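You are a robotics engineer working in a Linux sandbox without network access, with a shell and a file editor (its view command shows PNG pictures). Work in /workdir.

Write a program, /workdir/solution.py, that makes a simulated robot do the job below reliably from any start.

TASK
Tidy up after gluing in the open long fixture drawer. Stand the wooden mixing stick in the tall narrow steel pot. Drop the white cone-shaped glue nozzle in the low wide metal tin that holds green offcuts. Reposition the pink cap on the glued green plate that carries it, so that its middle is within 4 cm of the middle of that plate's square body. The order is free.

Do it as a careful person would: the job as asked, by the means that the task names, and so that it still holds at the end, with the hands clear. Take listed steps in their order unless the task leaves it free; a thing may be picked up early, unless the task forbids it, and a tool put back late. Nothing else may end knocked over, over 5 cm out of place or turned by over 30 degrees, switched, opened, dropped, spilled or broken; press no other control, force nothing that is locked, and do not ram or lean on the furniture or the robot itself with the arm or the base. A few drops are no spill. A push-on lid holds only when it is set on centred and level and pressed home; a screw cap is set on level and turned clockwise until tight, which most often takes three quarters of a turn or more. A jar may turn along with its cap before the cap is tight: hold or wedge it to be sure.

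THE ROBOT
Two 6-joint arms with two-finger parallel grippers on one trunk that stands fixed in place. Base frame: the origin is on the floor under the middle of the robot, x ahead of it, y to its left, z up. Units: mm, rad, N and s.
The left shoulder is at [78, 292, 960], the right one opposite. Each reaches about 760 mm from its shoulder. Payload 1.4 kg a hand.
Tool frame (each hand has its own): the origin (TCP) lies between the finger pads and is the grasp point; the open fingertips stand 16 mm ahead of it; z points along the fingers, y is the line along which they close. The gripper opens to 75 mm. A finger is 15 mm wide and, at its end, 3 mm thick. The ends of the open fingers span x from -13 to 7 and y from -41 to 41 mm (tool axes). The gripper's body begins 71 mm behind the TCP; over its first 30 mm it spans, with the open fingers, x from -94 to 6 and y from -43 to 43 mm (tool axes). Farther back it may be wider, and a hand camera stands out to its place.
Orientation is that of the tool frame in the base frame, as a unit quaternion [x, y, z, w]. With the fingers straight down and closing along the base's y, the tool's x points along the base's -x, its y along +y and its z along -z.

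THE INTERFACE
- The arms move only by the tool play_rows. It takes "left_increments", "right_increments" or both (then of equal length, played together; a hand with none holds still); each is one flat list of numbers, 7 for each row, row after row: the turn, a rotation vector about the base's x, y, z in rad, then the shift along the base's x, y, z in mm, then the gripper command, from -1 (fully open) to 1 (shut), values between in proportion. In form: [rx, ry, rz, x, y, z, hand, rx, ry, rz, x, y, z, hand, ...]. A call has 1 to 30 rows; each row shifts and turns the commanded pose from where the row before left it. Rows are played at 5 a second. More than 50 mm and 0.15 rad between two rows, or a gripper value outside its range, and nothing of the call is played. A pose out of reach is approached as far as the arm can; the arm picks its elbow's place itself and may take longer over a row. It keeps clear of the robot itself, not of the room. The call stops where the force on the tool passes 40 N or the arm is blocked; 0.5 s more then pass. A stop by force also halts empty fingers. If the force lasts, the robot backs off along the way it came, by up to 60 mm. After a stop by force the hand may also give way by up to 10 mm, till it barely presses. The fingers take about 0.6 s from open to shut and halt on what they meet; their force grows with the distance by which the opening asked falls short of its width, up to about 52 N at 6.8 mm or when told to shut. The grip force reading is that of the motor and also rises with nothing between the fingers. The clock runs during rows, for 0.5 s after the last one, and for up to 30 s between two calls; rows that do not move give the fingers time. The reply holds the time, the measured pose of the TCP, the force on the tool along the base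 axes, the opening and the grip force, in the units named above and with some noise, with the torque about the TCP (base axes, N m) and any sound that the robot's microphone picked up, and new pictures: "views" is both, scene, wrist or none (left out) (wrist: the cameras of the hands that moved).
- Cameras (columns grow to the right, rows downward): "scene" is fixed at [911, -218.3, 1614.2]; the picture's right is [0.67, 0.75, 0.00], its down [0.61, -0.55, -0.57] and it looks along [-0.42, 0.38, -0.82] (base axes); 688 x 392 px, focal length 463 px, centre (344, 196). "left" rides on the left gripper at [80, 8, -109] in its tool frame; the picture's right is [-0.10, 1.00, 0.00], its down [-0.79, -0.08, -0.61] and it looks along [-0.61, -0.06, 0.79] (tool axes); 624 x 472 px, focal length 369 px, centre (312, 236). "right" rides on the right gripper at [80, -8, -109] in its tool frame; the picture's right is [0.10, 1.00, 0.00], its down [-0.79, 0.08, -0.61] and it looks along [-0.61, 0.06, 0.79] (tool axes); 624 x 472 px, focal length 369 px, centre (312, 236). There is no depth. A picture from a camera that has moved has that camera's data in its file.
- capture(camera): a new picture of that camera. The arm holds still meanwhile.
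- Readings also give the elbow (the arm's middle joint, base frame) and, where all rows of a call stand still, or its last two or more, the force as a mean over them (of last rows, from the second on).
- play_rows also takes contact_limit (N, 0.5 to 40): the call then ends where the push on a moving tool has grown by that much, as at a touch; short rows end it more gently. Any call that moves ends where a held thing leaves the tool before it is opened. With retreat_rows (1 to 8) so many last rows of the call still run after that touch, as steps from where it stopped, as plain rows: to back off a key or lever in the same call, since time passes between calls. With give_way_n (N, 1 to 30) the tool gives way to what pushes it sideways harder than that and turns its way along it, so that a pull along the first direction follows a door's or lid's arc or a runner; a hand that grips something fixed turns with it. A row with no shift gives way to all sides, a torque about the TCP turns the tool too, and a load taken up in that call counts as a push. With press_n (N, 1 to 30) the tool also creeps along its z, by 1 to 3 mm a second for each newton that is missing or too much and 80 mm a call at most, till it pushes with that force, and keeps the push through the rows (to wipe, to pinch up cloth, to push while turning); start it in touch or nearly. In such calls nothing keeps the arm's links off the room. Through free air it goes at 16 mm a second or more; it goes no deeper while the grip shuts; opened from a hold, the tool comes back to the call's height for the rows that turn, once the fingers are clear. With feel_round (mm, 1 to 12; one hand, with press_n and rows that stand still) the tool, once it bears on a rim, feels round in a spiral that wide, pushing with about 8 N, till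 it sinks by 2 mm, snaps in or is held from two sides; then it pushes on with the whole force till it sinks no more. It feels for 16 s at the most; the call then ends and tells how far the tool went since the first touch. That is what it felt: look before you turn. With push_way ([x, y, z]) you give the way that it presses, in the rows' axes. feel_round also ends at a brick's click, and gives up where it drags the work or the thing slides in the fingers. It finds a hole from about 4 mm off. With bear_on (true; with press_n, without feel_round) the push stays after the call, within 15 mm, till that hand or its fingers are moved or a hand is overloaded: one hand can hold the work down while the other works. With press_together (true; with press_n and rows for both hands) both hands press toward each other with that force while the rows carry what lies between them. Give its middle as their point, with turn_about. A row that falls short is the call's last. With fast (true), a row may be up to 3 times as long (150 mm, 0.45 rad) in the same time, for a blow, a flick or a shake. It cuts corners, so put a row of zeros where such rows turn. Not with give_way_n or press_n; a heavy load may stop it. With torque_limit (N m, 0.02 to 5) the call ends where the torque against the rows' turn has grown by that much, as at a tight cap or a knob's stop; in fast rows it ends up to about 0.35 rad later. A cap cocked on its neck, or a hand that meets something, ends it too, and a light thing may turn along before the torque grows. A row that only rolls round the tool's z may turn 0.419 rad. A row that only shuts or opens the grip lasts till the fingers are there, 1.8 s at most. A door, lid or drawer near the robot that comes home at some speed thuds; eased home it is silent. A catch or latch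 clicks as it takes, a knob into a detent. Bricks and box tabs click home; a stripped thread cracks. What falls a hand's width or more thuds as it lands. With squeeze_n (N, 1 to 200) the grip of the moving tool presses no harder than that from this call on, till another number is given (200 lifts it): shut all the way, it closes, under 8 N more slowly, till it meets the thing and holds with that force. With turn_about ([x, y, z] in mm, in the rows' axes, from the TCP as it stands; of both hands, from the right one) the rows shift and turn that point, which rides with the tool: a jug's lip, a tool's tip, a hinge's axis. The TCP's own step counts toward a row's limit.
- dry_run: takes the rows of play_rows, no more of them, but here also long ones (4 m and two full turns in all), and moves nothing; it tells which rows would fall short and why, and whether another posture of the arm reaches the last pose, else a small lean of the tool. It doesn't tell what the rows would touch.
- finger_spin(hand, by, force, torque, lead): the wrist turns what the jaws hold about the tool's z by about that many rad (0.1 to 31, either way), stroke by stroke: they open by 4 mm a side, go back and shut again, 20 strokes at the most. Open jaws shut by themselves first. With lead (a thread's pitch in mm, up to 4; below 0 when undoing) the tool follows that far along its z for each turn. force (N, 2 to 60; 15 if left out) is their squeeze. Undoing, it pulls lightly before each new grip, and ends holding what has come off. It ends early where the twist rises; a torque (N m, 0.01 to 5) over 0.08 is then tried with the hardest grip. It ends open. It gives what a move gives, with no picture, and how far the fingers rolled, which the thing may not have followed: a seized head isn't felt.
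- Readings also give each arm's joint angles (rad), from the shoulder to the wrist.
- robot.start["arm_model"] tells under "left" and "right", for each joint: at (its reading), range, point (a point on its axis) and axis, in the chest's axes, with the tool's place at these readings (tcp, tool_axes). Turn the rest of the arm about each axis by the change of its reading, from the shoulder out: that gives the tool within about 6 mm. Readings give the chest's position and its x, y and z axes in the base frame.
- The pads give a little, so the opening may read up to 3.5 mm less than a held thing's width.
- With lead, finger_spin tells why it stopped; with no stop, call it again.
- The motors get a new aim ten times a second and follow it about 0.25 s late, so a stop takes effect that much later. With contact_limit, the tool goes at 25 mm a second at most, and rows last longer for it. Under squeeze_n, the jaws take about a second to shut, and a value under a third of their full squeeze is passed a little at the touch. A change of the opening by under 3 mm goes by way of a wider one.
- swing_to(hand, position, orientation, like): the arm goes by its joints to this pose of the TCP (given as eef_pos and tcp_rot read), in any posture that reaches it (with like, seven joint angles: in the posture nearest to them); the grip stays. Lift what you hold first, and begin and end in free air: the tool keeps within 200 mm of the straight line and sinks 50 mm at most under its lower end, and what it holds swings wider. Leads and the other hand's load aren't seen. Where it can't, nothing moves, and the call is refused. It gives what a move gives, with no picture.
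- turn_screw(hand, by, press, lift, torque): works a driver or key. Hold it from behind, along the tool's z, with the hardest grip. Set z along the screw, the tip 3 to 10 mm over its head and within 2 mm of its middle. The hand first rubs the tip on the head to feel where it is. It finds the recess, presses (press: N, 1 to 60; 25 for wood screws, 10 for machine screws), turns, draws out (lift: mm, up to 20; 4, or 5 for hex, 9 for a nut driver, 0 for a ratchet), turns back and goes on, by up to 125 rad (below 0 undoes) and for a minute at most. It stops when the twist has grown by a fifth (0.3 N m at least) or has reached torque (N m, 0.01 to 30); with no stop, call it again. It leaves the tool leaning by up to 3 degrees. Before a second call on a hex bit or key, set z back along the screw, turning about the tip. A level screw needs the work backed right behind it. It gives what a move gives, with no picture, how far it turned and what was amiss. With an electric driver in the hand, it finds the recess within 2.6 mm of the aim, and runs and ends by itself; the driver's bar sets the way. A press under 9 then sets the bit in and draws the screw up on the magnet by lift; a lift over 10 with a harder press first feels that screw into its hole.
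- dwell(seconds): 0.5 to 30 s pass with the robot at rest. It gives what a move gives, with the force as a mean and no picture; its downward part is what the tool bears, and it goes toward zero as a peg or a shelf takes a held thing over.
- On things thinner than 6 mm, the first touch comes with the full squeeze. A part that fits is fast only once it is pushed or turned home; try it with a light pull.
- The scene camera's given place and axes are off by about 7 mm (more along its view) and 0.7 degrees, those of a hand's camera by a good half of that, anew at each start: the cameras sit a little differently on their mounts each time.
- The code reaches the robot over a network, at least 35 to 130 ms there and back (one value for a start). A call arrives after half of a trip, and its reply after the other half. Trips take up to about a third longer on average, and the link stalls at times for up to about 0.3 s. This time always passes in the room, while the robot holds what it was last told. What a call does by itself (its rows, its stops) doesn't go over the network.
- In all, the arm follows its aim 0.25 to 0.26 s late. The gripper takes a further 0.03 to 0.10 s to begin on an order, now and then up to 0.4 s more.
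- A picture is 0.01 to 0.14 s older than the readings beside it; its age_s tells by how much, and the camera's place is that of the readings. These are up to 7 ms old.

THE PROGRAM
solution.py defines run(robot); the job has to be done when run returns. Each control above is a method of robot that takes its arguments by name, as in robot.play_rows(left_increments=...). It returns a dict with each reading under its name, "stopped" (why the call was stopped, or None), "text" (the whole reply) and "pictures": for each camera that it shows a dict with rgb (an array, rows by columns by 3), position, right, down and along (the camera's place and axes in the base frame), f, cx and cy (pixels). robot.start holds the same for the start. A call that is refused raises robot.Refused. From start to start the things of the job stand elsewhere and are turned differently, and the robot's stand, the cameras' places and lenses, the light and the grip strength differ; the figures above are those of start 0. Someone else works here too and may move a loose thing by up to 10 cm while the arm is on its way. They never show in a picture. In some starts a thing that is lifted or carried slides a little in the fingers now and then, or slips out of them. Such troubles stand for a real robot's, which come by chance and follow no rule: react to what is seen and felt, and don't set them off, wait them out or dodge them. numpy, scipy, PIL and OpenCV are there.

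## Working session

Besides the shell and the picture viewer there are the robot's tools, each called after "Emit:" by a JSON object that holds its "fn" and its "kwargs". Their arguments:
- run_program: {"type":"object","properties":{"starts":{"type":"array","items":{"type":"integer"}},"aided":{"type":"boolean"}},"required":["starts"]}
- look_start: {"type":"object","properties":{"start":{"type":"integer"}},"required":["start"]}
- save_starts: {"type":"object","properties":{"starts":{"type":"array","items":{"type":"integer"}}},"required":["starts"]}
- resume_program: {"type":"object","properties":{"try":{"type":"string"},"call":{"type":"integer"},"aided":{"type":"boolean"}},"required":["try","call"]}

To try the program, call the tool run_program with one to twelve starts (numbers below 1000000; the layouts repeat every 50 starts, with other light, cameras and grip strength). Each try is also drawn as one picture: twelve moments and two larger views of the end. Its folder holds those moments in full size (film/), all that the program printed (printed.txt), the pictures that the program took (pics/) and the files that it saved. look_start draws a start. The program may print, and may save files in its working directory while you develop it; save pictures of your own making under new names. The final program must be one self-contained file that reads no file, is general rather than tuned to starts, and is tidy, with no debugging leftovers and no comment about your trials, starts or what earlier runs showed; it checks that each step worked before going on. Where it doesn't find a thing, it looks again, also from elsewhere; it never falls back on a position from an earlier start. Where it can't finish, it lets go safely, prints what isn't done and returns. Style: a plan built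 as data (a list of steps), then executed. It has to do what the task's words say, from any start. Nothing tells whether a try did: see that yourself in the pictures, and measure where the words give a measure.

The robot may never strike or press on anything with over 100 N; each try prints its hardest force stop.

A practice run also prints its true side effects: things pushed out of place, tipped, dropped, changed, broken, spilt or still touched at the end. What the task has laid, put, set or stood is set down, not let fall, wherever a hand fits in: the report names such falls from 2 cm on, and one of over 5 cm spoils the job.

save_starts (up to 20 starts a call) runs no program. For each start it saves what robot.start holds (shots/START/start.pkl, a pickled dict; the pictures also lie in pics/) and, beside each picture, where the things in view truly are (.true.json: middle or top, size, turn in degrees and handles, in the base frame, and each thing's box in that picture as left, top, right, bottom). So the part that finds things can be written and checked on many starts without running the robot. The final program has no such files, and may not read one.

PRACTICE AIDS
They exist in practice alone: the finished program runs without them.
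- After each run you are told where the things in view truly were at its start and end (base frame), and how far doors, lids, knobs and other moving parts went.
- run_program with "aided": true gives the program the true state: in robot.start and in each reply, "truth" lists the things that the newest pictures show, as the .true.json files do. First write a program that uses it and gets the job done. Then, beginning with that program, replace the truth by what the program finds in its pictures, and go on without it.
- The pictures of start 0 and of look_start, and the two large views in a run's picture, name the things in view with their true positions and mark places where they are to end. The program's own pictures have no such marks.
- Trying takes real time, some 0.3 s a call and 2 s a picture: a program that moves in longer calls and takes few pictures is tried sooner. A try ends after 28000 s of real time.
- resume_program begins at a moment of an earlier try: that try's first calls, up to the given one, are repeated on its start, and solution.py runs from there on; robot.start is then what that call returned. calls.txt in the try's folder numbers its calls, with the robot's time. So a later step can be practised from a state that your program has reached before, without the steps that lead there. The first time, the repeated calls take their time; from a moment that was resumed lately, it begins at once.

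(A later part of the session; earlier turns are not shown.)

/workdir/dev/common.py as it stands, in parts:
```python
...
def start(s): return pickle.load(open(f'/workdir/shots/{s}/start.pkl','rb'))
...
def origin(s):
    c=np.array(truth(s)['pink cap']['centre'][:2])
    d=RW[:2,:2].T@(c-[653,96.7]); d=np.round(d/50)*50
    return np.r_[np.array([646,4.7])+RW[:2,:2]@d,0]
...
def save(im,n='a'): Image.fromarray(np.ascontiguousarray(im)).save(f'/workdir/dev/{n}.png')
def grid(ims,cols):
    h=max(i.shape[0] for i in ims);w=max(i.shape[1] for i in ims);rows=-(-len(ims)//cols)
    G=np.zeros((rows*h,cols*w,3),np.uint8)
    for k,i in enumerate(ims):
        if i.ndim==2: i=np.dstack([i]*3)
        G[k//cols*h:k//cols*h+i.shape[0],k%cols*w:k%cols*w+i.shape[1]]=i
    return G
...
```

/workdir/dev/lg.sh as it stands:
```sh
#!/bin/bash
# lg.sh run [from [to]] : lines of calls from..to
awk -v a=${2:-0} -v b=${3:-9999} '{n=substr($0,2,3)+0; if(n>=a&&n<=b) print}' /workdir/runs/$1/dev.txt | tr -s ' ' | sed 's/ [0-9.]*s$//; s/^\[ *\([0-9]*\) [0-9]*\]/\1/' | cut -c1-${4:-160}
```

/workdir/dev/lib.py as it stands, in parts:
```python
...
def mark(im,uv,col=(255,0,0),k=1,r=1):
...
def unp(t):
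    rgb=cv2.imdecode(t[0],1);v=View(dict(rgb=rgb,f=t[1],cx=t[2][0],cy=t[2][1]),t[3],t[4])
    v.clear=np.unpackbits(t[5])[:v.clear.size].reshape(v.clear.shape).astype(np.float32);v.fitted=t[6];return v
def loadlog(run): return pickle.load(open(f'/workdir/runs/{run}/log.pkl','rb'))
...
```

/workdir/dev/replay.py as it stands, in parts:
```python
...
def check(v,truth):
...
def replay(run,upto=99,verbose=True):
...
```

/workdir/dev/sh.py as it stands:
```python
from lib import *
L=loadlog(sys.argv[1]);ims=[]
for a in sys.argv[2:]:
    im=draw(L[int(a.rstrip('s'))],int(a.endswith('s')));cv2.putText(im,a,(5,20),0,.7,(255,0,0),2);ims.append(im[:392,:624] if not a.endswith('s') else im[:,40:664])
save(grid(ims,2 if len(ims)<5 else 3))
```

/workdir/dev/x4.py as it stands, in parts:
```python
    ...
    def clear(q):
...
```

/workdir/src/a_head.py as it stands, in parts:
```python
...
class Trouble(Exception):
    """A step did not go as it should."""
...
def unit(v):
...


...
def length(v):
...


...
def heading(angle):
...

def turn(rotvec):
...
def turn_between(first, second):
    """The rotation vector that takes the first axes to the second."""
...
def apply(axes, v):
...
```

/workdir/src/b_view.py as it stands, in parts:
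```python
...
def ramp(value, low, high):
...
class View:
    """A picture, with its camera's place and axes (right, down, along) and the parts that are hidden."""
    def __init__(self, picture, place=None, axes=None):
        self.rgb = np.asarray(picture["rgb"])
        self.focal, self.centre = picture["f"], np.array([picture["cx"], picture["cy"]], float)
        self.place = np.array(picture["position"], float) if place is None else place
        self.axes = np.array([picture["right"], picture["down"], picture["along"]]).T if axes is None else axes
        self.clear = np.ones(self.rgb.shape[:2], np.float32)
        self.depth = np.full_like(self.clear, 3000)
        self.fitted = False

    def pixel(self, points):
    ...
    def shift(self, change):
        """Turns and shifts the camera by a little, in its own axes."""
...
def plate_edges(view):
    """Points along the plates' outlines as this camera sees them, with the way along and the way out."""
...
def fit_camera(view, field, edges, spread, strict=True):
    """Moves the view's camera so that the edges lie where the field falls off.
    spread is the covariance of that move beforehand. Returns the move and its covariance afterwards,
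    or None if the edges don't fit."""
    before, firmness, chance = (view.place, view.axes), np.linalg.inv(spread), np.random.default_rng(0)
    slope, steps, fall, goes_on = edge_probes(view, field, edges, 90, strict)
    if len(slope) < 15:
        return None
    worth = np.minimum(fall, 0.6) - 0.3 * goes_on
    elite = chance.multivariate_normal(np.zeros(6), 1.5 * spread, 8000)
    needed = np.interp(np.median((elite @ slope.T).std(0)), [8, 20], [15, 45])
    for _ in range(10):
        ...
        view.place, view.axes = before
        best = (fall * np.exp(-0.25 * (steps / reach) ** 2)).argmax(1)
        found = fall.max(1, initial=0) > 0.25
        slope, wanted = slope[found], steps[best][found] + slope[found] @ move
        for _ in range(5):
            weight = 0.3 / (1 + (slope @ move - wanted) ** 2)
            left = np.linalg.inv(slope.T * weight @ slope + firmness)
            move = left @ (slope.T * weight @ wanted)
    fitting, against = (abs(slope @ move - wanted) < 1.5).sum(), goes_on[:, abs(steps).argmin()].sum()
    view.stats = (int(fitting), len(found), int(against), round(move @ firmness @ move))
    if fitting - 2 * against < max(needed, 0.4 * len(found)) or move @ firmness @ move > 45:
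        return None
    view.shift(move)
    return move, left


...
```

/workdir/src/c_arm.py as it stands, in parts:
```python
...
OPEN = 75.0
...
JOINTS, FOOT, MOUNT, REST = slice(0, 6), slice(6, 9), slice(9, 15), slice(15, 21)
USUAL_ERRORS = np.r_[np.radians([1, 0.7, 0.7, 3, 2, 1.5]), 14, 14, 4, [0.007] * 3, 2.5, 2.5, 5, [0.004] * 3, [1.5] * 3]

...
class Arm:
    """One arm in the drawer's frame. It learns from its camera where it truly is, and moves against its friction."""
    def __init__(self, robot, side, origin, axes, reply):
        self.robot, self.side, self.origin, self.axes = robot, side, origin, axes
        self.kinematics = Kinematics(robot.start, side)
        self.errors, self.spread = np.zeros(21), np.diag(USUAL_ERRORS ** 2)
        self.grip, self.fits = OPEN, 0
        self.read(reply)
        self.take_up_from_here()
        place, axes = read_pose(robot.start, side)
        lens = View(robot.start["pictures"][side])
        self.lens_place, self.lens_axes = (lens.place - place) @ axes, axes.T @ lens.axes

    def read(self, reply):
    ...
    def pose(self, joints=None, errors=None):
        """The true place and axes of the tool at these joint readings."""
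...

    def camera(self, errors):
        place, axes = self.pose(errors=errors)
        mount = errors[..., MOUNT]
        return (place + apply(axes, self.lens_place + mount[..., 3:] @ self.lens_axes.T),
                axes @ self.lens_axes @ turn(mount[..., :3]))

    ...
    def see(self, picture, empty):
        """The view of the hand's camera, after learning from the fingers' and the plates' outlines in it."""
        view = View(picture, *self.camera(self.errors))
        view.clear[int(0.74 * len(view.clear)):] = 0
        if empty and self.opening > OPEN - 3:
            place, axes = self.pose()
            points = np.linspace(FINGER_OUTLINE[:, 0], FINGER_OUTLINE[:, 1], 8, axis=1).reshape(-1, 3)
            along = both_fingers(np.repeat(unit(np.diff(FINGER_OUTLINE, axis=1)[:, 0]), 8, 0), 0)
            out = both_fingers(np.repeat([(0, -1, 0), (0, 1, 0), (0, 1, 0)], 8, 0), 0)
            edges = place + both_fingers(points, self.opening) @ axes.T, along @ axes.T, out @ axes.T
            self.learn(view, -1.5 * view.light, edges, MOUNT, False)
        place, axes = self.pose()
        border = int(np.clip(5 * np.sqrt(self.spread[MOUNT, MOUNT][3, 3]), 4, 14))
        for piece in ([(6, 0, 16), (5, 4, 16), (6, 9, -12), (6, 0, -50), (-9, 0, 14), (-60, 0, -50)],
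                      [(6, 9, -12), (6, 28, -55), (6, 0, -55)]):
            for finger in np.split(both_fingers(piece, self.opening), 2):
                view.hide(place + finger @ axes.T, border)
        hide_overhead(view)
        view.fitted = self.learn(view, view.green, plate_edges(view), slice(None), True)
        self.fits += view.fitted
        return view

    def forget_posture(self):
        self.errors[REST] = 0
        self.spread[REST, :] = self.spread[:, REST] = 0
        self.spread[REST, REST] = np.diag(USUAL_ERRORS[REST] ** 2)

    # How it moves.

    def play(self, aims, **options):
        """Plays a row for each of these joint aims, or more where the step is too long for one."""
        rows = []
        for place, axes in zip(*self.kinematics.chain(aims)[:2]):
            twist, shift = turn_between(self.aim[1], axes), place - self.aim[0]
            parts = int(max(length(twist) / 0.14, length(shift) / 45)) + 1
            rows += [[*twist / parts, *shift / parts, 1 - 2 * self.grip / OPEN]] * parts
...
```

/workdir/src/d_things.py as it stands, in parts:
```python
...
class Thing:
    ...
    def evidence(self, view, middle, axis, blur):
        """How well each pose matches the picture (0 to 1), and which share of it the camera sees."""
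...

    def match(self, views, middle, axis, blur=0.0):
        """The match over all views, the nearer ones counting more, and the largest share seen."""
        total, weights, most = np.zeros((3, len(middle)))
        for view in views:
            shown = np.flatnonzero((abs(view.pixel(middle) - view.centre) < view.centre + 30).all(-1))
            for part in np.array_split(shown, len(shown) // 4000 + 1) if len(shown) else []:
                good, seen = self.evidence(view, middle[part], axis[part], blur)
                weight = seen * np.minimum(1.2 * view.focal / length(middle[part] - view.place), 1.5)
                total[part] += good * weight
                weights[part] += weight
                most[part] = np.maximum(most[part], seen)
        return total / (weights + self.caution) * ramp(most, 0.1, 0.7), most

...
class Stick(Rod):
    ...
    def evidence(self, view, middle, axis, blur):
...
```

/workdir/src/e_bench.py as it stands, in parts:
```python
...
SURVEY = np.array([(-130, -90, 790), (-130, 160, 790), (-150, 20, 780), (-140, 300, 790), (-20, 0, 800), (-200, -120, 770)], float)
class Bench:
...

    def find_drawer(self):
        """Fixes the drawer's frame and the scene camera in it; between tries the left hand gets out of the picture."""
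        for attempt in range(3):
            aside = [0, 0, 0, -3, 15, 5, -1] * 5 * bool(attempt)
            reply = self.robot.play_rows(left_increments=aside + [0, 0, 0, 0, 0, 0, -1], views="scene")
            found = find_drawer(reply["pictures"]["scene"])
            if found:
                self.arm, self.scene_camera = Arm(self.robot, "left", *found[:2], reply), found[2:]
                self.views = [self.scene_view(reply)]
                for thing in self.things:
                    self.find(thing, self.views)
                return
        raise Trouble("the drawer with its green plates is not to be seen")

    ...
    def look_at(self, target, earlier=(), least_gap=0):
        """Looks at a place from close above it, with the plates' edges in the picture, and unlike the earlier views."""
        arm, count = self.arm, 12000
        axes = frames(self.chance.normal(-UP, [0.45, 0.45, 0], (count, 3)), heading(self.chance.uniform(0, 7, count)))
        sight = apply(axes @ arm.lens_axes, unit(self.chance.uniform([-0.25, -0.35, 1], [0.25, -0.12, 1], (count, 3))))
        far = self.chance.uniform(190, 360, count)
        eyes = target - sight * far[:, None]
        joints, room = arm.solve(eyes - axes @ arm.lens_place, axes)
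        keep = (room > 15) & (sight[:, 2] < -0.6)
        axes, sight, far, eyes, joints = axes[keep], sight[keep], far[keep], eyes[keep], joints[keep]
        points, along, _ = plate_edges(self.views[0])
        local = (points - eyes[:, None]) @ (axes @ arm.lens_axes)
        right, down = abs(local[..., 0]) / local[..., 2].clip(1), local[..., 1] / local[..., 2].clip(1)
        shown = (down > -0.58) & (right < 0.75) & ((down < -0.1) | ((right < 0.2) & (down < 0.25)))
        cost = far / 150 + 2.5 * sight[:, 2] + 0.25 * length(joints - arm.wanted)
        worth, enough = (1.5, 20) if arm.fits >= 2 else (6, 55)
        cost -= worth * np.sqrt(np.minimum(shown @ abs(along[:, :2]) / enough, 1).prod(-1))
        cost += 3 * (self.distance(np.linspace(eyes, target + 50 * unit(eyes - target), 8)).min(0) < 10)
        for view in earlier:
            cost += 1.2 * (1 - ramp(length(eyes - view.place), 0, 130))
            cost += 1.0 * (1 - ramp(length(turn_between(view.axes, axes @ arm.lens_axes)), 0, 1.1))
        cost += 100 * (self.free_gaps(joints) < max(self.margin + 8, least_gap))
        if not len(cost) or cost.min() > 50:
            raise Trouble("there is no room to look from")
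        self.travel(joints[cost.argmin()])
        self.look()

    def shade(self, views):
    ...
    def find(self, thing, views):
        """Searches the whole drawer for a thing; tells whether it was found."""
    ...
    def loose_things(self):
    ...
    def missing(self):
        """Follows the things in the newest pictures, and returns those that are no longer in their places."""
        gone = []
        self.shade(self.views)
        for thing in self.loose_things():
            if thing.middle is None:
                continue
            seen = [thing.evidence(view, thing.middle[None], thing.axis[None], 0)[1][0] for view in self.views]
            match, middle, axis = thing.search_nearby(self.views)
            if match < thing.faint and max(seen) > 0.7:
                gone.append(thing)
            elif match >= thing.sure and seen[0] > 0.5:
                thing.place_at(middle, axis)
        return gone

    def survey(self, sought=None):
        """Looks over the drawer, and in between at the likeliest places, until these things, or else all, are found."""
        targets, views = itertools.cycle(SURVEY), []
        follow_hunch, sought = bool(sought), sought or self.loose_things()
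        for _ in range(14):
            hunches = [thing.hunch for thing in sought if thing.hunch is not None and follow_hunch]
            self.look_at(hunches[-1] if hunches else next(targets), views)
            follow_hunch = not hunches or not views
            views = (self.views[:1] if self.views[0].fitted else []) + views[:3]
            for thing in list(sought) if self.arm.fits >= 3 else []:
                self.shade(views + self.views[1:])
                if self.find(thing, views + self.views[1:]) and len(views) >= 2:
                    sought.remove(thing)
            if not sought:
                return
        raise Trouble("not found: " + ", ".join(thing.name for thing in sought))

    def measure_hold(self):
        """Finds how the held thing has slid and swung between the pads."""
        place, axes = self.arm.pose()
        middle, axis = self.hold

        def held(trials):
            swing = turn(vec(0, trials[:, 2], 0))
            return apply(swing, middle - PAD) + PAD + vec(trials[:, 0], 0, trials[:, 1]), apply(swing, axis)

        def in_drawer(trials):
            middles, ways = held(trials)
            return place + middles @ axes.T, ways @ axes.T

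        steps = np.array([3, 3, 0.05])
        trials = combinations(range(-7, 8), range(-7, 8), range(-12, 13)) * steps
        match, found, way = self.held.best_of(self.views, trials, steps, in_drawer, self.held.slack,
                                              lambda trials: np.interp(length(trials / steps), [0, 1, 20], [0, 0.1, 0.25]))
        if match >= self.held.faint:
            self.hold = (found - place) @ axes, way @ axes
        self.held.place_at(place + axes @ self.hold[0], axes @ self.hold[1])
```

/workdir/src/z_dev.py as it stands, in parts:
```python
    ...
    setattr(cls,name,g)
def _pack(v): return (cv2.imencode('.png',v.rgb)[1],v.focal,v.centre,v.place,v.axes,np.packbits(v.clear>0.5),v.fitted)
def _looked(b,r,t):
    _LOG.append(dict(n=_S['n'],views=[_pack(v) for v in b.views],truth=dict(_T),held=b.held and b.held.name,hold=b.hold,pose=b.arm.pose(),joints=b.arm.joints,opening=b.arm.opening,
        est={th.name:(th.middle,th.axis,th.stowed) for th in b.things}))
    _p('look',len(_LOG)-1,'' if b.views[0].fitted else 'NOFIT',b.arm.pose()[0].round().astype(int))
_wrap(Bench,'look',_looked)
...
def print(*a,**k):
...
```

```bash
cd /workdir && dev/lg.sh 013_start24 0 175 170 | grep -v " miss " | cut -c1-190
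```

```text
1 search glue nozzle 1 0.31 err [-0.9 4.4 -0.2] 3deg
3 look 0 [-190 -96 880]
6 look 1 NOFIT [-244 -29 940]
9 look 2 NOFIT [-205 112 912]
11 look 3 NOFIT [-259 -35 911]
13 look 4 [-170 0 887]
15 look 5 [-145 -86 914]
15 search steel pot 4 0.41 err [ 29.6 -38.1 0.5] 0deg
15 search scrap tin 4 0.43 err [-1. -6.2 0. ] 0deg
15 search pink cap 4 0.49 err [ 2.5 -20.4 0. ] 0deg
15 search mixing stick 4 0.66 err [ 1.6 -20.1 -0.5] 1deg
15 search glue nozzle 4 0.17 err [ -4.3 -20.5 -0.2] 3deg
18 look 6 [-201 262 861]
18 search glue nozzle 5 0.22 err [-26.8 349.5 -0.2] 86deg
23 look 7 [-259 270 920]
23 search glue nozzle 5 0.21 err [ -4.3 -20.4 -0.2] 3deg
26 look 8 NOFIT [-47 23 884]
26 search glue nozzle 4 0.27 err [ -4.2 -20.5 -0.2] 3deg
26 grasp [-207.4 -21. 780.4] z [-0.02, 0.34, -0.94] y [-1.0, -0.04, 0.0] hold [34.4 0. 2. ] gap 16 room 68
29 look 9 [-211 -31 844]
29 search_nearby steel pot 2 0.41 err [ 31.7 -38.4 0.5] 0deg
29 search_nearby scrap tin 2 0.32 err [-7. 0.4 0. ] 0deg
29 search_nearby pink cap 2 0.30 err [ 4. -11.8 0. ] 0deg
29 search_nearby mixing stick 2 0.51 err [ 1.3 -14.4 -0.5] 0deg
29 search_nearby glue nozzle 2 0.19 err [ -8.2 -13.3 -0.2] 4deg
29 grasp [-207.4 -21. 780.4] z [-0.02, 0.34, -0.94] y [-1.0, -0.04, 0.0] hold [34.4 0. 2. ] gap 16 room 65
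36 TRUE moved glue nozzle [-201.7 -32.1 767. ] -> [-198.2 -34.2 768. ] [-0. -1. -0.1]
36 grip 0 -> 19.7
38 put [-189.4 178.7 825. ] z [0.24, 0.76, -0.6] axis [-0.2, -0.74, -0.64] gap 14 room 57
40 measure_hold glue nozzle 2 0.04 err [ -6.7 -17.6 5.1] 9deg
40 look 10 NOFIT [-187 176 885]
40 search_nearby steel pot 2 0.33 err [ 29.5 -38. 0.5] 0deg
40 search_nearby pink cap 2 0.36 err [-1.4 -4.6 0. ] 0deg
40 search_nearby mixing stick 2 0.51 err [ 1.4 -15.4 -0.5] 0deg
40 put [-189.4 178.7 825. ] z [0.24, 0.76, -0.6] axis [-0.2, -0.74, -0.64] gap 14 room 60
47 TRUE moved scrap tin [-187.6 157.4 785. ] -> [-186.9 162.3 785. ] [0. 0. 1.]
52 look 11 NOFIT [-181 138 890]
52 search_nearby steel pot 2 0.40 err [ 29.7 -38.3 0.5] 0deg
52 search_nearby scrap tin 2 0.26 err [ 1.1 -4.2 0. ] 0deg
52 search_nearby pink cap 2 0.28 err [ 2. -23.4 0. ] 0deg
52 search_nearby mixing stick 2 0.51 err [ 1.5 -15.3 -0.5] 0deg
52 is_in_vessel glue nozzle 2 0.34 err [ 4.8 -17.1 -15.1] 65deg
52 grasp [-65.4 48.3 821.9] z [0.81, 0.11, -0.57] y [-0.13, 0.99, -0.0] hold [ 1.2 -0. 10.3] gap 14 room 52
55 look 12 NOFIT [-121 41 867]
55 search_nearby steel pot 2 0.38 err [ 31.8 -38.2 0.5] 0deg
55 search_nearby scrap tin 2 0.06 err [10.8 5.2 0. ] 0deg
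55 search_nearby pink cap 2 0.13 err [ -1.2 -12.2 0. ] 0deg
55 search_nearby mixing stick 2 0.51 err [ 1.4 -15.1 -0.5] 0deg
55 MISSING ['pink cap']
57 look 13 [-76 18 868]
57 search pink cap 2 0.63 err [ 1.4 -19.2 0. ] 0deg
59 look 14 NOFIT [-99 54 890]
59 search pink cap 2 0.53 err [ 1.4 -19.2 0. ] 0deg
62 look 15 NOFIT [-148 -68 847]
62 search pink cap 2 0.53 err [ 1.4 -19.2 0. ] 0deg
65 look 16 NOFIT [-74 53 910]
65 search pink cap 2 0.53 err [ 1.4 -19.2 0. ] 0deg
67 look 17 NOFIT [-194 121 931]
67 search pink cap 2 0.53 err [ 1.4 -19.1 0. ] 0deg
70 look 18 [-63 45 893]
70 search pink cap 3 0.50 err [ 2.2 -13.7 0. ] 0deg
70 grasp [-61. 49.2 822.6] z [0.29, 0.71, -0.64] y [-0.92, 0.38, 0.0] hold [ 1.1 0. 10.6] gap 14 room 16
76 look 19 [-82 -3 868]
76 search_nearby steel pot 2 0.41 err [ 31.9 -38. 0.5] 0deg
76 search_nearby scrap tin 2 0.09 err [-0. 0.7 0. ] 0deg
76 search_nearby pink cap 2 0.41 err [ 2.5 -9.1 0. ] 0deg
76 search_nearby mixing stick 2 0.52 err [ 1.5 -15.6 -0.5] 0deg
76 grasp [-60.7 53.8 822.6] z [0.29, 0.71, -0.64] y [-0.92, 0.38, 0.0] hold [ 1.1 0. 10.6] gap 14 room 16
79 TRUE moved pink cap [-60.3 69.7 815. ] -> [-56.1 71.1 815. ] [0. 0. 1.]
82 grip 0 -> 72.3
84 put [-15.8 1.1 823.6] z [0.7, 0.3, -0.64] axis [-0.0, 0.0, 1.0] gap 16 room 33
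87 measure_hold pink cap 2 0.54 err [ -2.3 -10.7 2.3] 0deg
87 look 20 [-19 4 862]
87 search_nearby steel pot 2 0.41 err [ 31.7 -38.3 0.5] 0deg
87 search_nearby scrap tin 2 0.00 err [ -6.4 -11.7 0. ] 0deg
87 search_nearby mixing stick 2 0.52 err [ 1.5 -15.8 -0.5] 0deg
87 put [-15.7 -6.9 823.3] z [0.7, 0.3, -0.65] axis [0.0, 0.0, 1.0] gap 16 room 31
96 TRUE moved pink cap [ -6.6 6.1 816. ] -> [ -5.9 6.8 847. ] [-0. -0. 1.]
98 TRUE moved pink cap [ -4.5 6.8 847. ] -> [ -7.3 8.2 815. ] [0. 0. 1.]
100 look 21 [-33 -7 903]
100 search pink cap 2 0.66 err [-2.5 -6.5 0. ] 0deg
100 grasp [ -77.9 -172.4 819. ] z [0.24, 0.35, -0.91] y [-0.97, -0.02, -0.26] hold [-39.7 0. 27.1] gap 8 room 45
103 look 22 NOFIT [ -82 -186 880]
103 search_nearby steel pot 2 0.27 err [ 28.3 -38.8 0.5] 0deg
103 search_nearby mixing stick 2 0.77 err [ 0.3 -11.2 -0.5] 0deg
103 grasp [ -80. -163.5 819. ] z [0.24, 0.34, -0.91] y [-0.97, -0.0, -0.26] hold [-39.7 0. 27.1] gap 8 room 48
112 TRUE moved mixing stick [ -77.3 -105.6 808. ] -> [ -73. -104.2 809. ] [-0. -1. -0.]
112 grip 0 -> 7.0
114 put [-194.5 -208.4 887.8] z [0.36, -0.8, -0.47] axis [0.0, 0.16, -0.99] gap 31 room 68
117 measure_hold mixing stick 2 0.05 err [ 4.9 -29.3 19.3] 12deg
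117 look 23 NOFIT [-194 -221 980]
117 search_nearby steel pot 2 0.31 err [ 29.5 -38.1 0.5] 0deg
117 put [-194.5 -208.4 887.8] z [0.36, -0.8, -0.47] axis [0.0, 0.16, -0.99] gap 31 room 68
122 REPLY None ['heard: thud']
126 look 24 NOFIT [-214 -180 995]
126 search_nearby steel pot 2 0.22 err [ 31.7 -38.5 0.5] 0deg
126 is_in_vessel mixing stick 2 0.03 err [-68.6 29.9 834.2] 87deg
131 look 25 NOFIT [-258 -167 996]
131 search_nearby steel pot 2 0.26 err [ 34.6 -42. 0.5] 0deg
131 search_nearby pink cap 2 0.37 err [-1. -0.4 0. ] 0deg
131 is_in_vessel mixing stick 3 0.06 err [-64.4 54.5 831.4] 68deg
133 look 26 NOFIT [-222 -162 976]
133 search_nearby steel pot 2 0.19 err [ 32.2 -39.3 0.5] 0deg
133 is_in_vessel mixing stick 4 0.06 err [-64.6 54.5 831.5] 68deg
135 look 27 NOFIT [-205 -216 998]
135 search mixing stick 1 0.04 err [-70.9 507.3 761.5] 59deg
138 look 28 NOFIT [-205 -116 886]
138 search mixing stick 1 0.05 err [-94.9 433. 761.5] 77deg
140 look 29 NOFIT [-205 -87 884]
140 search mixing stick 1 0.06 err [-42.6 269.3 761.5] 41deg
144 look 30 NOFIT [-218 -94 896]
144 search mixing stick 1 0.06 err [-50.5 156.8 761.5] 30deg
146 look 31 NOFIT [-241 -112 902]
146 search mixing stick 1 0.05 err [-120.5 527.1 761.5] 47deg
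148 look 32 NOFIT [-220 -99 880]
148 search mixing stick 1 0.04 err [ 62.9 152.6 803.5] 49deg
150 look 33 NOFIT [-213 -100 906]
150 search mixing stick 1 0.07 err [ 7.4 270.1 761.5] 14deg
152 look 34 NOFIT [-224 -114 906]
152 search mixing stick 1 0.05 err [195.6 115.8 761.5] 65deg
156 look 35 NOFIT [-243 -121 914]
156 search mixing stick 1 0.05 err [ 98.8 130. 761.5] 90deg
158 look 36 NOFIT [-219 -107 913]
158 search mixing stick 1 0.07 err [ 60.5 106.9 803.5] 35deg
160 look 37 NOFIT [-226 -114 902]
160 search mixing stick 1 0.05 err [184.6 130.2 761.5] 50deg
162 look 38 NOFIT [-202 -101 904]
162 search mixing stick 1 0.05 err [ 3. 289. 761.5] 25deg
164 look 39 NOFIT [-213 -127 907]
164 search mixing stick 1 0.08 err [ 76.1 179.5 803.5] 72deg
166 look 40 NOFIT [-262 -153 938]
166 search mixing stick 1 0.06 err [193.1 119.8 761.5] 61deg
166 PRINT stand the mixing stick in the pot: not found: steel pot, mixing stick
169 look 41 NOFIT [-233 -138 919]
169 search_nearby steel pot 2 0.32 err [2.1 1.1 0.5] 0deg
169 is_in_vessel mixing stick 2 0.08 err [-71.8 97.2 829.6] 89deg
171 look 42 NOFIT [-245 -201 990]
171 search_nearby steel pot 2 0.33 err [2.4 0.8 0.5] 0deg
171 is_in_vessel mixing stick 3 0.11 err [-80.3 83. 834.3] 78deg
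173 look 43 [-270 -166 939]
173 search_nearby steel pot 2 0.57 err [ -1.2 -15.8 0.5] 0deg
173 search_nearby pink cap 2 0.34 err [-1. -0.6 0. ] 0deg
173 is_in_vessel mixing stick 4 0.07 err [-71.3 75.1 832.1] 70deg
```

```bash
cd /workdir/dev && export OMP_NUM_THREADS=1 && python sh.py 013_start24 0 1 2 4 5 5s
```

```text
(no output)
```

View /workdir/dev/a.png

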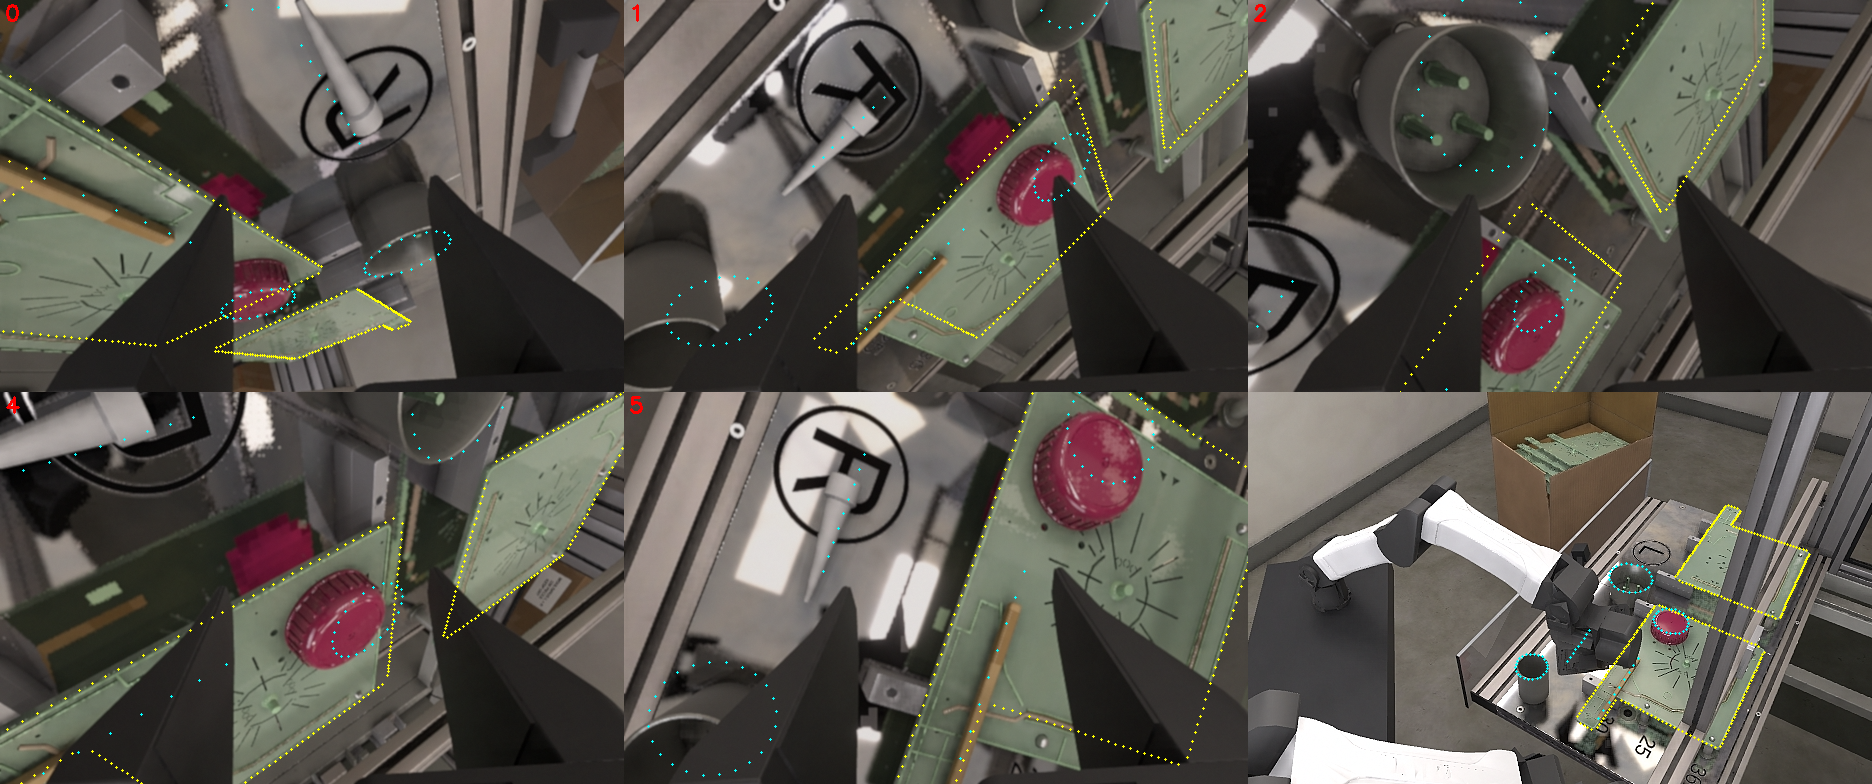

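```bash
cd /workdir/dev && cat replay.py; cat common.py | head -40; ls ../runs/013_start24 | head; ls ../runs/013_start24/pics | head -5; python - <<'EOF'
import pickle
s=pickle.load(open('/workdir/shots/24/start.pkl','rb'));print(s.keys())
EOF
```

```text
from lib import *
import re
def check(v,truth):
    out=[]
    v.shade([])
    for n in('pink cap','mixing stick','scrap tin','steel pot'):
        th=CLS[n]();th.middle,a=truth[NAMES[n]];th.axis=a if n=='mixing stick' else UP
        if abs(th.middle[2]-th.lying(np.array([[*th.middle[:2],0]]))[0][0,2])>3: continue
        if th.evidence(v,th.middle[None],th.axis[None],0)[1][0]<.6: continue
        sc,m,_=th.search_nearby([v]);out.append('%s%.0f%s'%(n.split()[1][0],length((m-th.middle)[:2]),'?' if sc<th.sure else ''))
    return ' '.join(out)
def replay(run,upto=99,verbose=True):
    st=int(run.split('start')[1]);S=start(st);L=loadlog(run)
    class R: start=S
    arm=Arm(R,'left',origin(st),RW,S);V=[];txt=[]
    for i,e in enumerate(L[:upto]):
        t=e['views'][0];pic=dict(rgb=cv2.imdecode(t[0],1),f=t[1],cx=t[2][0],cy=t[2][1])
        arm.joints,arm.opening=e['joints'],e['opening'];arm.forget_posture();p0=arm.pose()[0]
        v=arm.see(pic,not e['held']);V.append(v)
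        if verbose: txt.append('%d%s%s d%.0f %s'%(i,'' if v.fitted else 'NO',str(getattr(v,'stats','')).replace(' ',''),length(arm.pose()[0]-p0),check(v,e['truth'])))
    if verbose: print(run,' | '.join(txt))
    return L,V
if __name__=='__main__':
    for run in sys.argv[2:]: replay(run,int(sys.argv[1]))
import json,pickle,glob,numpy as np,cv2
from PIL import Image
from scipy.spatial.transform import Rotation as Rot
def truth(s):
    T={}
    for c in ['scene','left','right']:
        for t in json.load(open(f'/workdir/shots/{s}/pics/000_{c}.true.json'))['things']:
            T.setdefault(t['name'],t)
    return T
def start(s): return pickle.load(open(f'/workdir/shots/{s}/start.pkl','rb'))
RW=Rot.from_euler('z',-45,degrees=True).as_matrix()
def origin(s):
    c=np.array(truth(s)['pink cap']['centre'][:2])
    d=RW[:2,:2].T@(c-[653,96.7]); d=np.round(d/50)*50
    return np.r_[np.array([646,4.7])+RW[:2,:2]@d,0]
def camW(s,c='scene'):
    p=start(s)['pictures'][c]
    R=np.array([p['right'],p['down'],p['along']]).T
    return dict(R=RW.T@R,t=RW.T@(np.array(p['position'])-origin(s)),f=p['f'],c=np.array([p['cx'],p['cy']]),rgb=p['rgb'])
def proj(C,P):
    q=(np.asarray(P,float)-C['t'])@C['R']; return q[...,:2]/q[...,2:]*C['f']+C['c']
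def ray(C,uv):
    uv=np.asarray(uv,float); d=np.concatenate([(uv-C['c'])/C['f'],np.ones(uv.shape[:-1]+(1,))],-1)@C['R'].T; return d/np.linalg.norm(d,axis=-1,keepdims=True)
def tri(obs):
    A=np.zeros((3,3));b=np.zeros(3)
    for C,uv in obs:
        d=ray(C,uv);M=np.eye(3)-np.outer(d,d);A+=M;b+=M@C['t']
    P=np.linalg.solve(A,b); return P,[np.round(proj(C,P)-uv,1) for C,uv in obs]
def ortho(C,z,x0,x1,y0,y1,res=1.):
    X,Y=np.meshgrid(np.arange(x0,x1,res),np.arange(y0,y1,res),indexing='ij')
    uv=proj(C,np.stack([X,Y,np.full_like(X,z)],-1)).astype(np.float32)
    return cv2.remap(C['rgb'],uv[...,0]-.5,uv[...,1]-.5,cv2.INTER_CUBIC)
def zoom(rgb,box=None,k=3,step=20):
    h,w=rgb.shape[:2]; x0,y0,x1,y1=box or (0,0,w,h)
    im=cv2.resize(np.ascontiguousarray(rgb[y0:y1,x0:x1]),None,fx=k,fy=k,interpolation=cv2.INTER_CUBIC)
    if step:
        for x in range(-(-x0//step)*step,x1,step):
            cv2.line(im,((x-x0)*k,0),((x-x0)*k,8),(255,255,0),1); cv2.putText(im,str(x),((x-x0)*k-10,20),0,.35,(255,255,0),1)
            for y in range(-(-y0//step)*step,y1,step): cv2.circle(im,((x-x0)*k,(y-y0)*k),1,(0,255,255),-1)
        for y in range(-(-y0//step)*step,y1,step):
calls.txt
dev.txt
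film
film.png
fric.pkl
log.pkl
pics
printed.txt
solution.py
000_left.json
000_left.png
000_right.json
000_right.png
000_scene.json
dict_keys(['stopped', 'text', 't', 'left_eef_pos', 'left_tcp_rot', 'left_ft_force', 'left_wrist_torque', 'left_width', 'left_finger_force', 'left_joint angles', 'left_elbow', 'right_eef_pos', 'right_tcp_rot', 'right_ft_force', 'right_wrist_torque', 'right_width', 'right_finger_force', 'right_joint angles', 'right_elbow', 'chest position', 'chest axes', 'pictures', 'arm_model'])
```

```bash
cd /workdir/dev && export OMP_NUM_THREADS=1 OPENBLAS_NUM_THREADS=1 && time python replay.py 10 013_start24 013_start14 013_start18; cat > k1.py <<'EOF'
from replay import *
L,V=replay('013_start24',6,False)
ims=[np.repeat((V[i].green*255*(.4+.6*V[i].clear)).astype(np.uint8)[:392,:,None],3,2) for i in (0,1,5)]
for im,i in zip(ims,(0,1,5)):
    P=plate_edges(V[i])[0];P=P[(P-V[i].place)@V[i].axes[:,2]>30];mark(im,V[i].pixel(P),(255,0,0))
save(grid(ims,3))
EOF
python k1.py
```

```text
013_start24 0(129,152,6,1) d9 t8 | 1(107,130,0,8) d6 c1 s0 | 2(125,126,0,3) d2 t2 | 3(104,118,0,5) d2 t1 | 4(134,150,7,2) d1 c0 | 5(58,73,0,1) d1 c1 s0 | 6(87,91,0,3) d2  | 7NO(33,43,8,0) d0  | 8(92,103,0,5) d2 c2 | 9(28,40,0,2) d2 c1 t5
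013_start14 0(112,138,0,3) d4 c1 s1 p1 | 1(117,131,0,7) d4 c1 s1 | 2(97,107,0,2) d2  | 3(22,27,0,1) d1  | 4(98,113,1,1) d2 c1 | 5(71,85,0,3) d2 c1 | 6NO(13,15,0,0) d0  | 7(28,28,0,2) d2  | 8(89,98,0,1) d2 t0 | 9(78,105,0,1) d1 c2
013_start18 0(128,161,0,2) d6 c1 s1 | 1(137,172,0,6) d6 c2 s2 | 2(89,94,1,6) d5 c1 t1 | 3(63,88,0,1) d1 c1 t3 | 4(131,178,0,7) d2  | 5(82,85,0,2) d2 t2 | 6(97,160,7,2) d2 c3 | 7(72,94,4,4) d3  | 8(50,62,0,2) d1 s3 p11? | 9(97,122,0,5) d3 s3 p3?
real	0m22.601s
user	0m21.103s
sys	0m1.085s
```

View /workdir/dev/a.png

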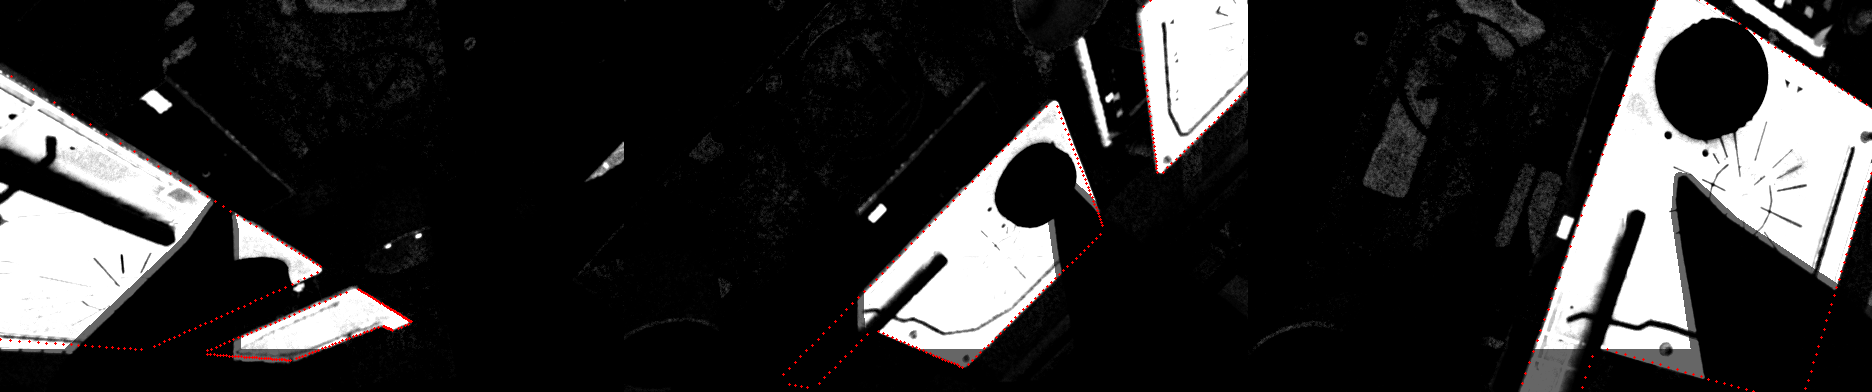

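```bash
cd /workdir && export OMP_NUM_THREADS=1 OPENBLAS_NUM_THREADS=1 && cat > dev/ed.py <<'EOF'
def sub(p,*pairs):
    p='/workdir/src/'+p;s=open(p).read()
    for a,b in pairs:
        assert s.count(a)>=1,a
        s=s.replace(a,b)
    open(p,'w').write(s)
def between(p,a,b):
    s=open('/workdir/src/'+p).read();i=s.index(a);return s[i:s.index(b,i)]
EOF
cd dev; python - <<'EOF'
from ed import *
sub('b_view.py',("        self.fitted = False\n","        self.joints, self.support = None, 0\n"),
("""Returns the move and its covariance afterwards,
    or None if the edges don't fit.""","""Returns the move, its covariance afterwards
    and the number of points that support it, or None if the edges don't fit."""),
(between('b_view.py',"    fitting, against =","def find_drawer"),'''    support = (abs(slope @ move - wanted) < 1.5).sum() - 2 * goes_on[:, abs(steps).argmin()].sum()
    if support < max(needed, 0.4 * len(found)) or move @ firmness @ move > 45:
        return None
    view.shift(move)
    return move, left, support


'''))
sub('c_arm.py',("        self.grip, self.fits = OPEN, 0\n","        self.grip, self.fits, self.sightings = OPEN, 0, []\n"),
(between('c_arm.py',"    def camera(self","        view.clear[int(0.74"),'''    def camera(self, joints, errors):
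        place, axes = self.pose(joints, errors)
        mount = errors[..., MOUNT]
        return (place + apply(axes, self.lens_place + mount[..., 3:] @ self.lens_axes.T),
                axes @ self.lens_axes @ turn(mount[..., :3]))

    def learn(self, view, field, edges, parts, strict):
        """Corrects the named parts of the errors by where these edges lie in the picture; returns the fit's support."""
        steps = np.zeros(21)
        steps[parts] = 1e-4
        places, axes = self.camera(view.joints, self.errors + np.diag(steps))
        slope = np.c_[turn_between(view.axes, axes) @ view.axes, (places - view.place) @ view.axes].T / 1e-4
        spread = slope @ self.spread @ slope.T + np.diag([1e-3] * 3 + [0.3] * 3) ** 2
        fit = fit_camera(view, field, edges, spread, strict)
        if not fit:
            return 0
        gain = self.spread @ slope.T @ np.linalg.inv(spread)
        self.errors = self.errors + gain @ fit[0]
        self.spread = self.spread - gain @ (spread - fit[1]) @ gain.T
        view.place, view.axes = self.camera(view.joints, self.errors)
        return fit[2]

    def learn_from_plates(self, view):
        self.errors, self.spread = self.errors * LASTING, self.spread * np.outer(LASTING, LASTING) + np.diag(USUAL_ERRORS * ~LASTING) ** 2
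        view.place, view.axes = self.camera(view.joints, self.errors)
        view.support = self.learn(view, view.green, plate_edges(view), slice(None), True)
        return view.support

    def reconsider(self):
        """Works the errors out afresh, beginning with the newest view, and keeps that if the views fit it clearly better."""
        errors, spread, views = self.errors, self.spread, self.sightings
        places, axes, supports = zip(*((view.place, view.axes, view.support) for view in views))
        self.errors, self.spread = np.zeros(21), np.diag(USUAL_ERRORS ** 2)
        self.errors[MOUNT] = errors[MOUNT]
        if self.learn_from_plates(views[-1]) > 1.1 * supports[-1] + 8 and sum(map(self.learn_from_plates, views)) > sum(supports) + 25:
            self.fits = sum(view.support > 0 for view in views)
            return
        self.errors, self.spread = errors, spread
        for view, *state in zip(views, places, axes, supports):
            view.place, view.axes, view.support = state

    def see(self, picture, empty):
        """The view of the hand's camera, after learning from the fingers' and the plates' outlines in it."""
        view = View(picture, *self.camera(self.joints, self.errors))
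        view.joints = self.joints
'''),
(between('c_arm.py',"        view.fitted = self.learn","    # How it moves"),'''        self.fits += self.learn_from_plates(view) > 0
        self.sightings = sorted(self.sightings, key=lambda earlier: earlier.support)[-4:] + [view]
        self.reconsider()
        return view

'''),
("USUAL_ERRORS = np.r_","LASTING = np.arange(21) < REST.start\nUSUAL_ERRORS = np.r_"))
sub('e_bench.py',("        arm.forget_posture()\n",""),
(between('e_bench.py',"    def survey(self","    def measure_hold"),'''    def survey(self, sought=None):
        """Looks over the drawer, and in between at the likeliest places, until the hand's camera has seen
        these things, or else all."""
        targets, views = itertools.cycle(SURVEY), []
        first, sought = int(bool(sought)), sought or self.loose_things()
        for count in range(first, 18):
            hunches = [thing.hunch for thing in sought if thing.hunch is not None]
            follow = hunches and count % 3 and self.arm.fits >= 2
            self.look_at(hunches[count % len(hunches)] if follow else next(targets), views)
            views = self.views[:1] + views[:3]
            sound = [view for view in views if view.support or self.arm.fits >= 4]
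            for thing in list(sought) if self.arm.fits >= 3 else []:
                self.shade(sound + self.views[1:])
                if self.find(thing, sound + self.views[1:]) and sum(map(thing.share_seen, sound)) > 1.1:
                    sought.remove(thing)
            if not sought:
                return
        raise Trouble("not found: " + ", ".join(thing.name for thing in sought))

'''),
("[thing.evidence(view, thing.middle[None], thing.axis[None], 0)[1][0] for view in self.views]","[thing.share_seen(view) for view in self.views]"),
("""        shown = (down > -0.58) & (right < 0.75) & ((down < -0.1) | ((right < 0.2) & (down < 0.25)))
""","""        shown = (down > -0.58) & (right < 0.75) & ((down < -0.1) | ((right < 0.2) & (down < 0.25)))
        shown = shown * ramp(unit(eyes[:, None] - points)[..., 2], 0.35, 0.6)
"""))
sub('d_things.py',("    def match(self, views","""    def share_seen(self, view):
        return self.match([view], self.middle[None], self.axis[None])[1][0]

    def match(self, views"""))
sub('z_dev.py',("v.fitted)","v.support)"),("'' if b.views[0].fitted else 'NOFIT'","'sup %d fits %d'%(b.views[0].support,b.arm.fits)"))
EOF
sed -i 's/v.fitted=t\[6\]/v.fitted=v.support=t[6]/' lib.py
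cat > k2.py <<'EOF'
from replay import *
import time
def mk(st,fd):
    S=start(st)
    class R: start=S
    return Arm(R,'left',fd[0],fd[1],S)
def feed(arm,e):
    t=e['views'][0];arm.joints,arm.opening=e['joints'],e['opening']
    return arm.see(dict(rgb=cv2.imdecode(t[0],1),f=t[1],cx=t[2][0],cy=t[2][1]),not e['held'])
if __name__=='__main__':
  for run in sys.argv[2:]:
    st=int(run.split('start')[1]);L=loadlog(run)[:16];fd=find_drawer(start(st)['pictures']['scene'])
    ref=mk(st,fd);sup=[feed(ref,e).support for e in L];J=np.array([e['joints'] for e in L]);P=ref.pose(J)[0]
    good=[i for i in range(len(L)) if sup[i]>40];rng=np.random.default_rng(1);out=[]
    for k in range(int(sys.argv[1])):
        arm=mk(st,fd);arm.errors[FOOT]=0;order=rng.permutation(good);n=0
        for i in order:
            feed(arm,L[i]);n+=1
            if arm.fits>=3: break
        out.append('%d:%.0f'%(n,np.median(length(arm.pose(J)[0]-P))))
    print(run[4:],np.round(sup).astype(int),' '.join(out),flush=True)
EOF
time (python k2.py 8 013_start24 013_start5 013_start9 012_start2 012_start3 > o1.txt & python k2.py 8 013_start11 013_start14 013_start18 012_start8 012_start21 > o2.txt; wait); cat o1.txt o2.txt
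```

```text
start24 [136 126 114 113 117  58  85  44  92  26  95 116 111  55  85  62] 3:7 3:4 3:3 3:2 3:1 3:6 3:4 4:2
start5 [128 141  61  27  70  95 118  77  61  51   0  79 108] 3:1 3:1 3:2 3:1 3:2 3:1 3:5 3:2
start9 [113 135  91  50 124 110  71  49  73  40   0  53  56] 3:2 3:4 3:6 3:4 3:5 3:1 3:6 3:5
start2 [145 119  83  17  78 101 139  81  45 136  47 105  92] 3:3 3:3 3:5 3:6 3:1 3:1 3:3 3:4
start3 [130 116  56  28  75  75 138  72  91 185  68  98  36  66  88  93] 3:4 3:5 3:5 3:5 3:1 3:3 3:2 3:3
start11 [126 120  89  16  78  79 127  45  65  60 152  42  85] 3:4 3:6 3:4 3:1 3:2 3:4 4:2 4:2
start14 [114 118  99  20  94  66   0  26  89  77  57  51  44   0  85  60] 4:4 3:2 3:3 3:3 4:4 3:2 3:6 3:5
start18 [128 163  86  63 131  82  81  66  50  95  53  86  78 174  30  81] 3:8 3:4 3:3 3:1 3:3 3:3 3:2 3:4
start8 [134 118  48  32  74  84 120  67  69  48   0  69 110] 3:4 3:1 3:2 3:3 3:5 3:1 3:9 3:2
start21 [131 108  82  64  65  87  95  56  69  49   0  57  68] 3:2 3:6 3:5 3:3 3:4 3:2 3:4 3:4
real	2m42.426s
user	4m53.538s
sys	0m2.789s
```

```bash
cd /workdir/dev && export OMP_NUM_THREADS=1 OPENBLAS_NUM_THREADS=1 && ls ../runs/013_start24/pics | sed -n 5,10p; cat > k3.py <<'EOF'
from k2 import *
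run='013_start24';L=loadlog(run)[:9];S=start(24)
pic=dict(S['pictures']['scene']);pic['rgb']=unp(L[0]['views'][1]).rgb
f=sorted(glob.glob(f'/workdir/runs/{run}/pics/*scene.png'))[1];pic['rgb']=cv2.imread(f)[...,::-1].copy()
fd=find_drawer(pic);print(fd[0]-origin(24))
for on in (0,1):
    arm=mk(24,fd)
    if not on: arm.reconsider=lambda:0
    print([ '%d/%d %s'%(v.support,arm.fits,check(v,e['truth'])) for e in L for v in [feed(arm,e)]])
rng=np.random.default_rng(0)
for k in range(6):
    arm=mk(24,fd);feed(arm,L[0]);arm.errors[FOOT]+=heading(k)*25;arm.spread[:9,:9]*=1;arm.spread*=.1
    print([ '%d/%d %s'%(v.support,arm.fits,check(v,e['truth'])) for e in L[1:6] for v in [feed(arm,e)]])
EOF
python k3.py
```

```text
000_scene.json
000_scene.png
001_scene.json
001_scene.png
004_left.json
004_left.png
[13.31 20.24  0.  ]
['133/1 c5? t8', '0/1 c16? s10', '0/1 c12? t10?', '0/1 c7? s18?', '101/2 c13?', '48/3 c12? s9', '41/4 ', '43/5 ', '0/5 c14']
['133/1 c5? t8', '125/2 c1 s1', '115/3 t2', '113/4 t2', '118/5 c1', '58/6 c1 s1', '85/7 ', '45/8 ', '92/9 c2']
['127/2 c1 s1', '114/3 t2', '113/4 t1', '118/5 c1', '58/6 c1 s1']
['127/2 c1 s1', '114/3 t2', '113/4 t1', '118/5 c1', '58/6 c1 s1']
['128/2 c1 s1', '114/3 t2', '113/4 t1', '118/5 c1', '58/6 c1 s1']
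['128/2 c1 s1', '114/3 t2', '113/4 t1', '118/5 c1', '58/6 c1 s1']
['128/2 c1 s1', '114/3 t2', '113/4 t1', '118/5 c1', '58/6 c1 s1']
['128/2 c1 s1', '114/3 t2', '113/4 t1', '118/5 c1', '58/6 c1 s1']
```

```bash
cd /workdir/dev && export OMP_NUM_THREADS=1 OPENBLAS_NUM_THREADS=1 && cat > k4.py <<'EOF'
from lib import *
import matplotlib; matplotlib.use('Agg'); import matplotlib.pyplot as plt
runs=sys.argv[1:];fig,ax=plt.subplots(len(runs),6,figsize=(18,2.3*len(runs)))
for r,run in enumerate(runs):
    F=pickle.load(open(f'/workdir/runs/{run}/fric.pkl','rb'))[:120]
    A=np.degrees([f['aims'][-1] for f in F]);Q=np.degrees([f['joints'] for f in F])
    D=A[1:]-Q[1:];M=np.diff(Q,axis=0);still=np.array([np.ptp(f['aims'],axis=0).max()<1e-6 for f in F[1:]]);R=np.array([f['rising'] for f in F[1:]])
    for j in range(6):
        x=np.arcsinh(M[:,j]/.3)
        ax[r,j].scatter(x[~still],D[~still,j],c=np.where(R[~still,j],'r','b'),s=8);ax[r,j].scatter(x[still],D[still,j],c='k',s=4);ax[r,j].grid();ax[r,j].set_title(f'{run[4:]} j{j}',fontsize=8)
plt.tight_layout();plt.savefig('a.png',dpi=80)
EOF
python k4.py 013_start5 013_start9 013_start11 013_start18
```

```text
Traceback (most recent call last):
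  File "/workdir/dev/k4.py", line 2, in <module>
    import matplotlib; matplotlib.use('Agg'); import matplotlib.pyplot as plt
    ^^^^^^^^^^^^^^^^^
ModuleNotFoundError: No module named 'matplotlib'
```

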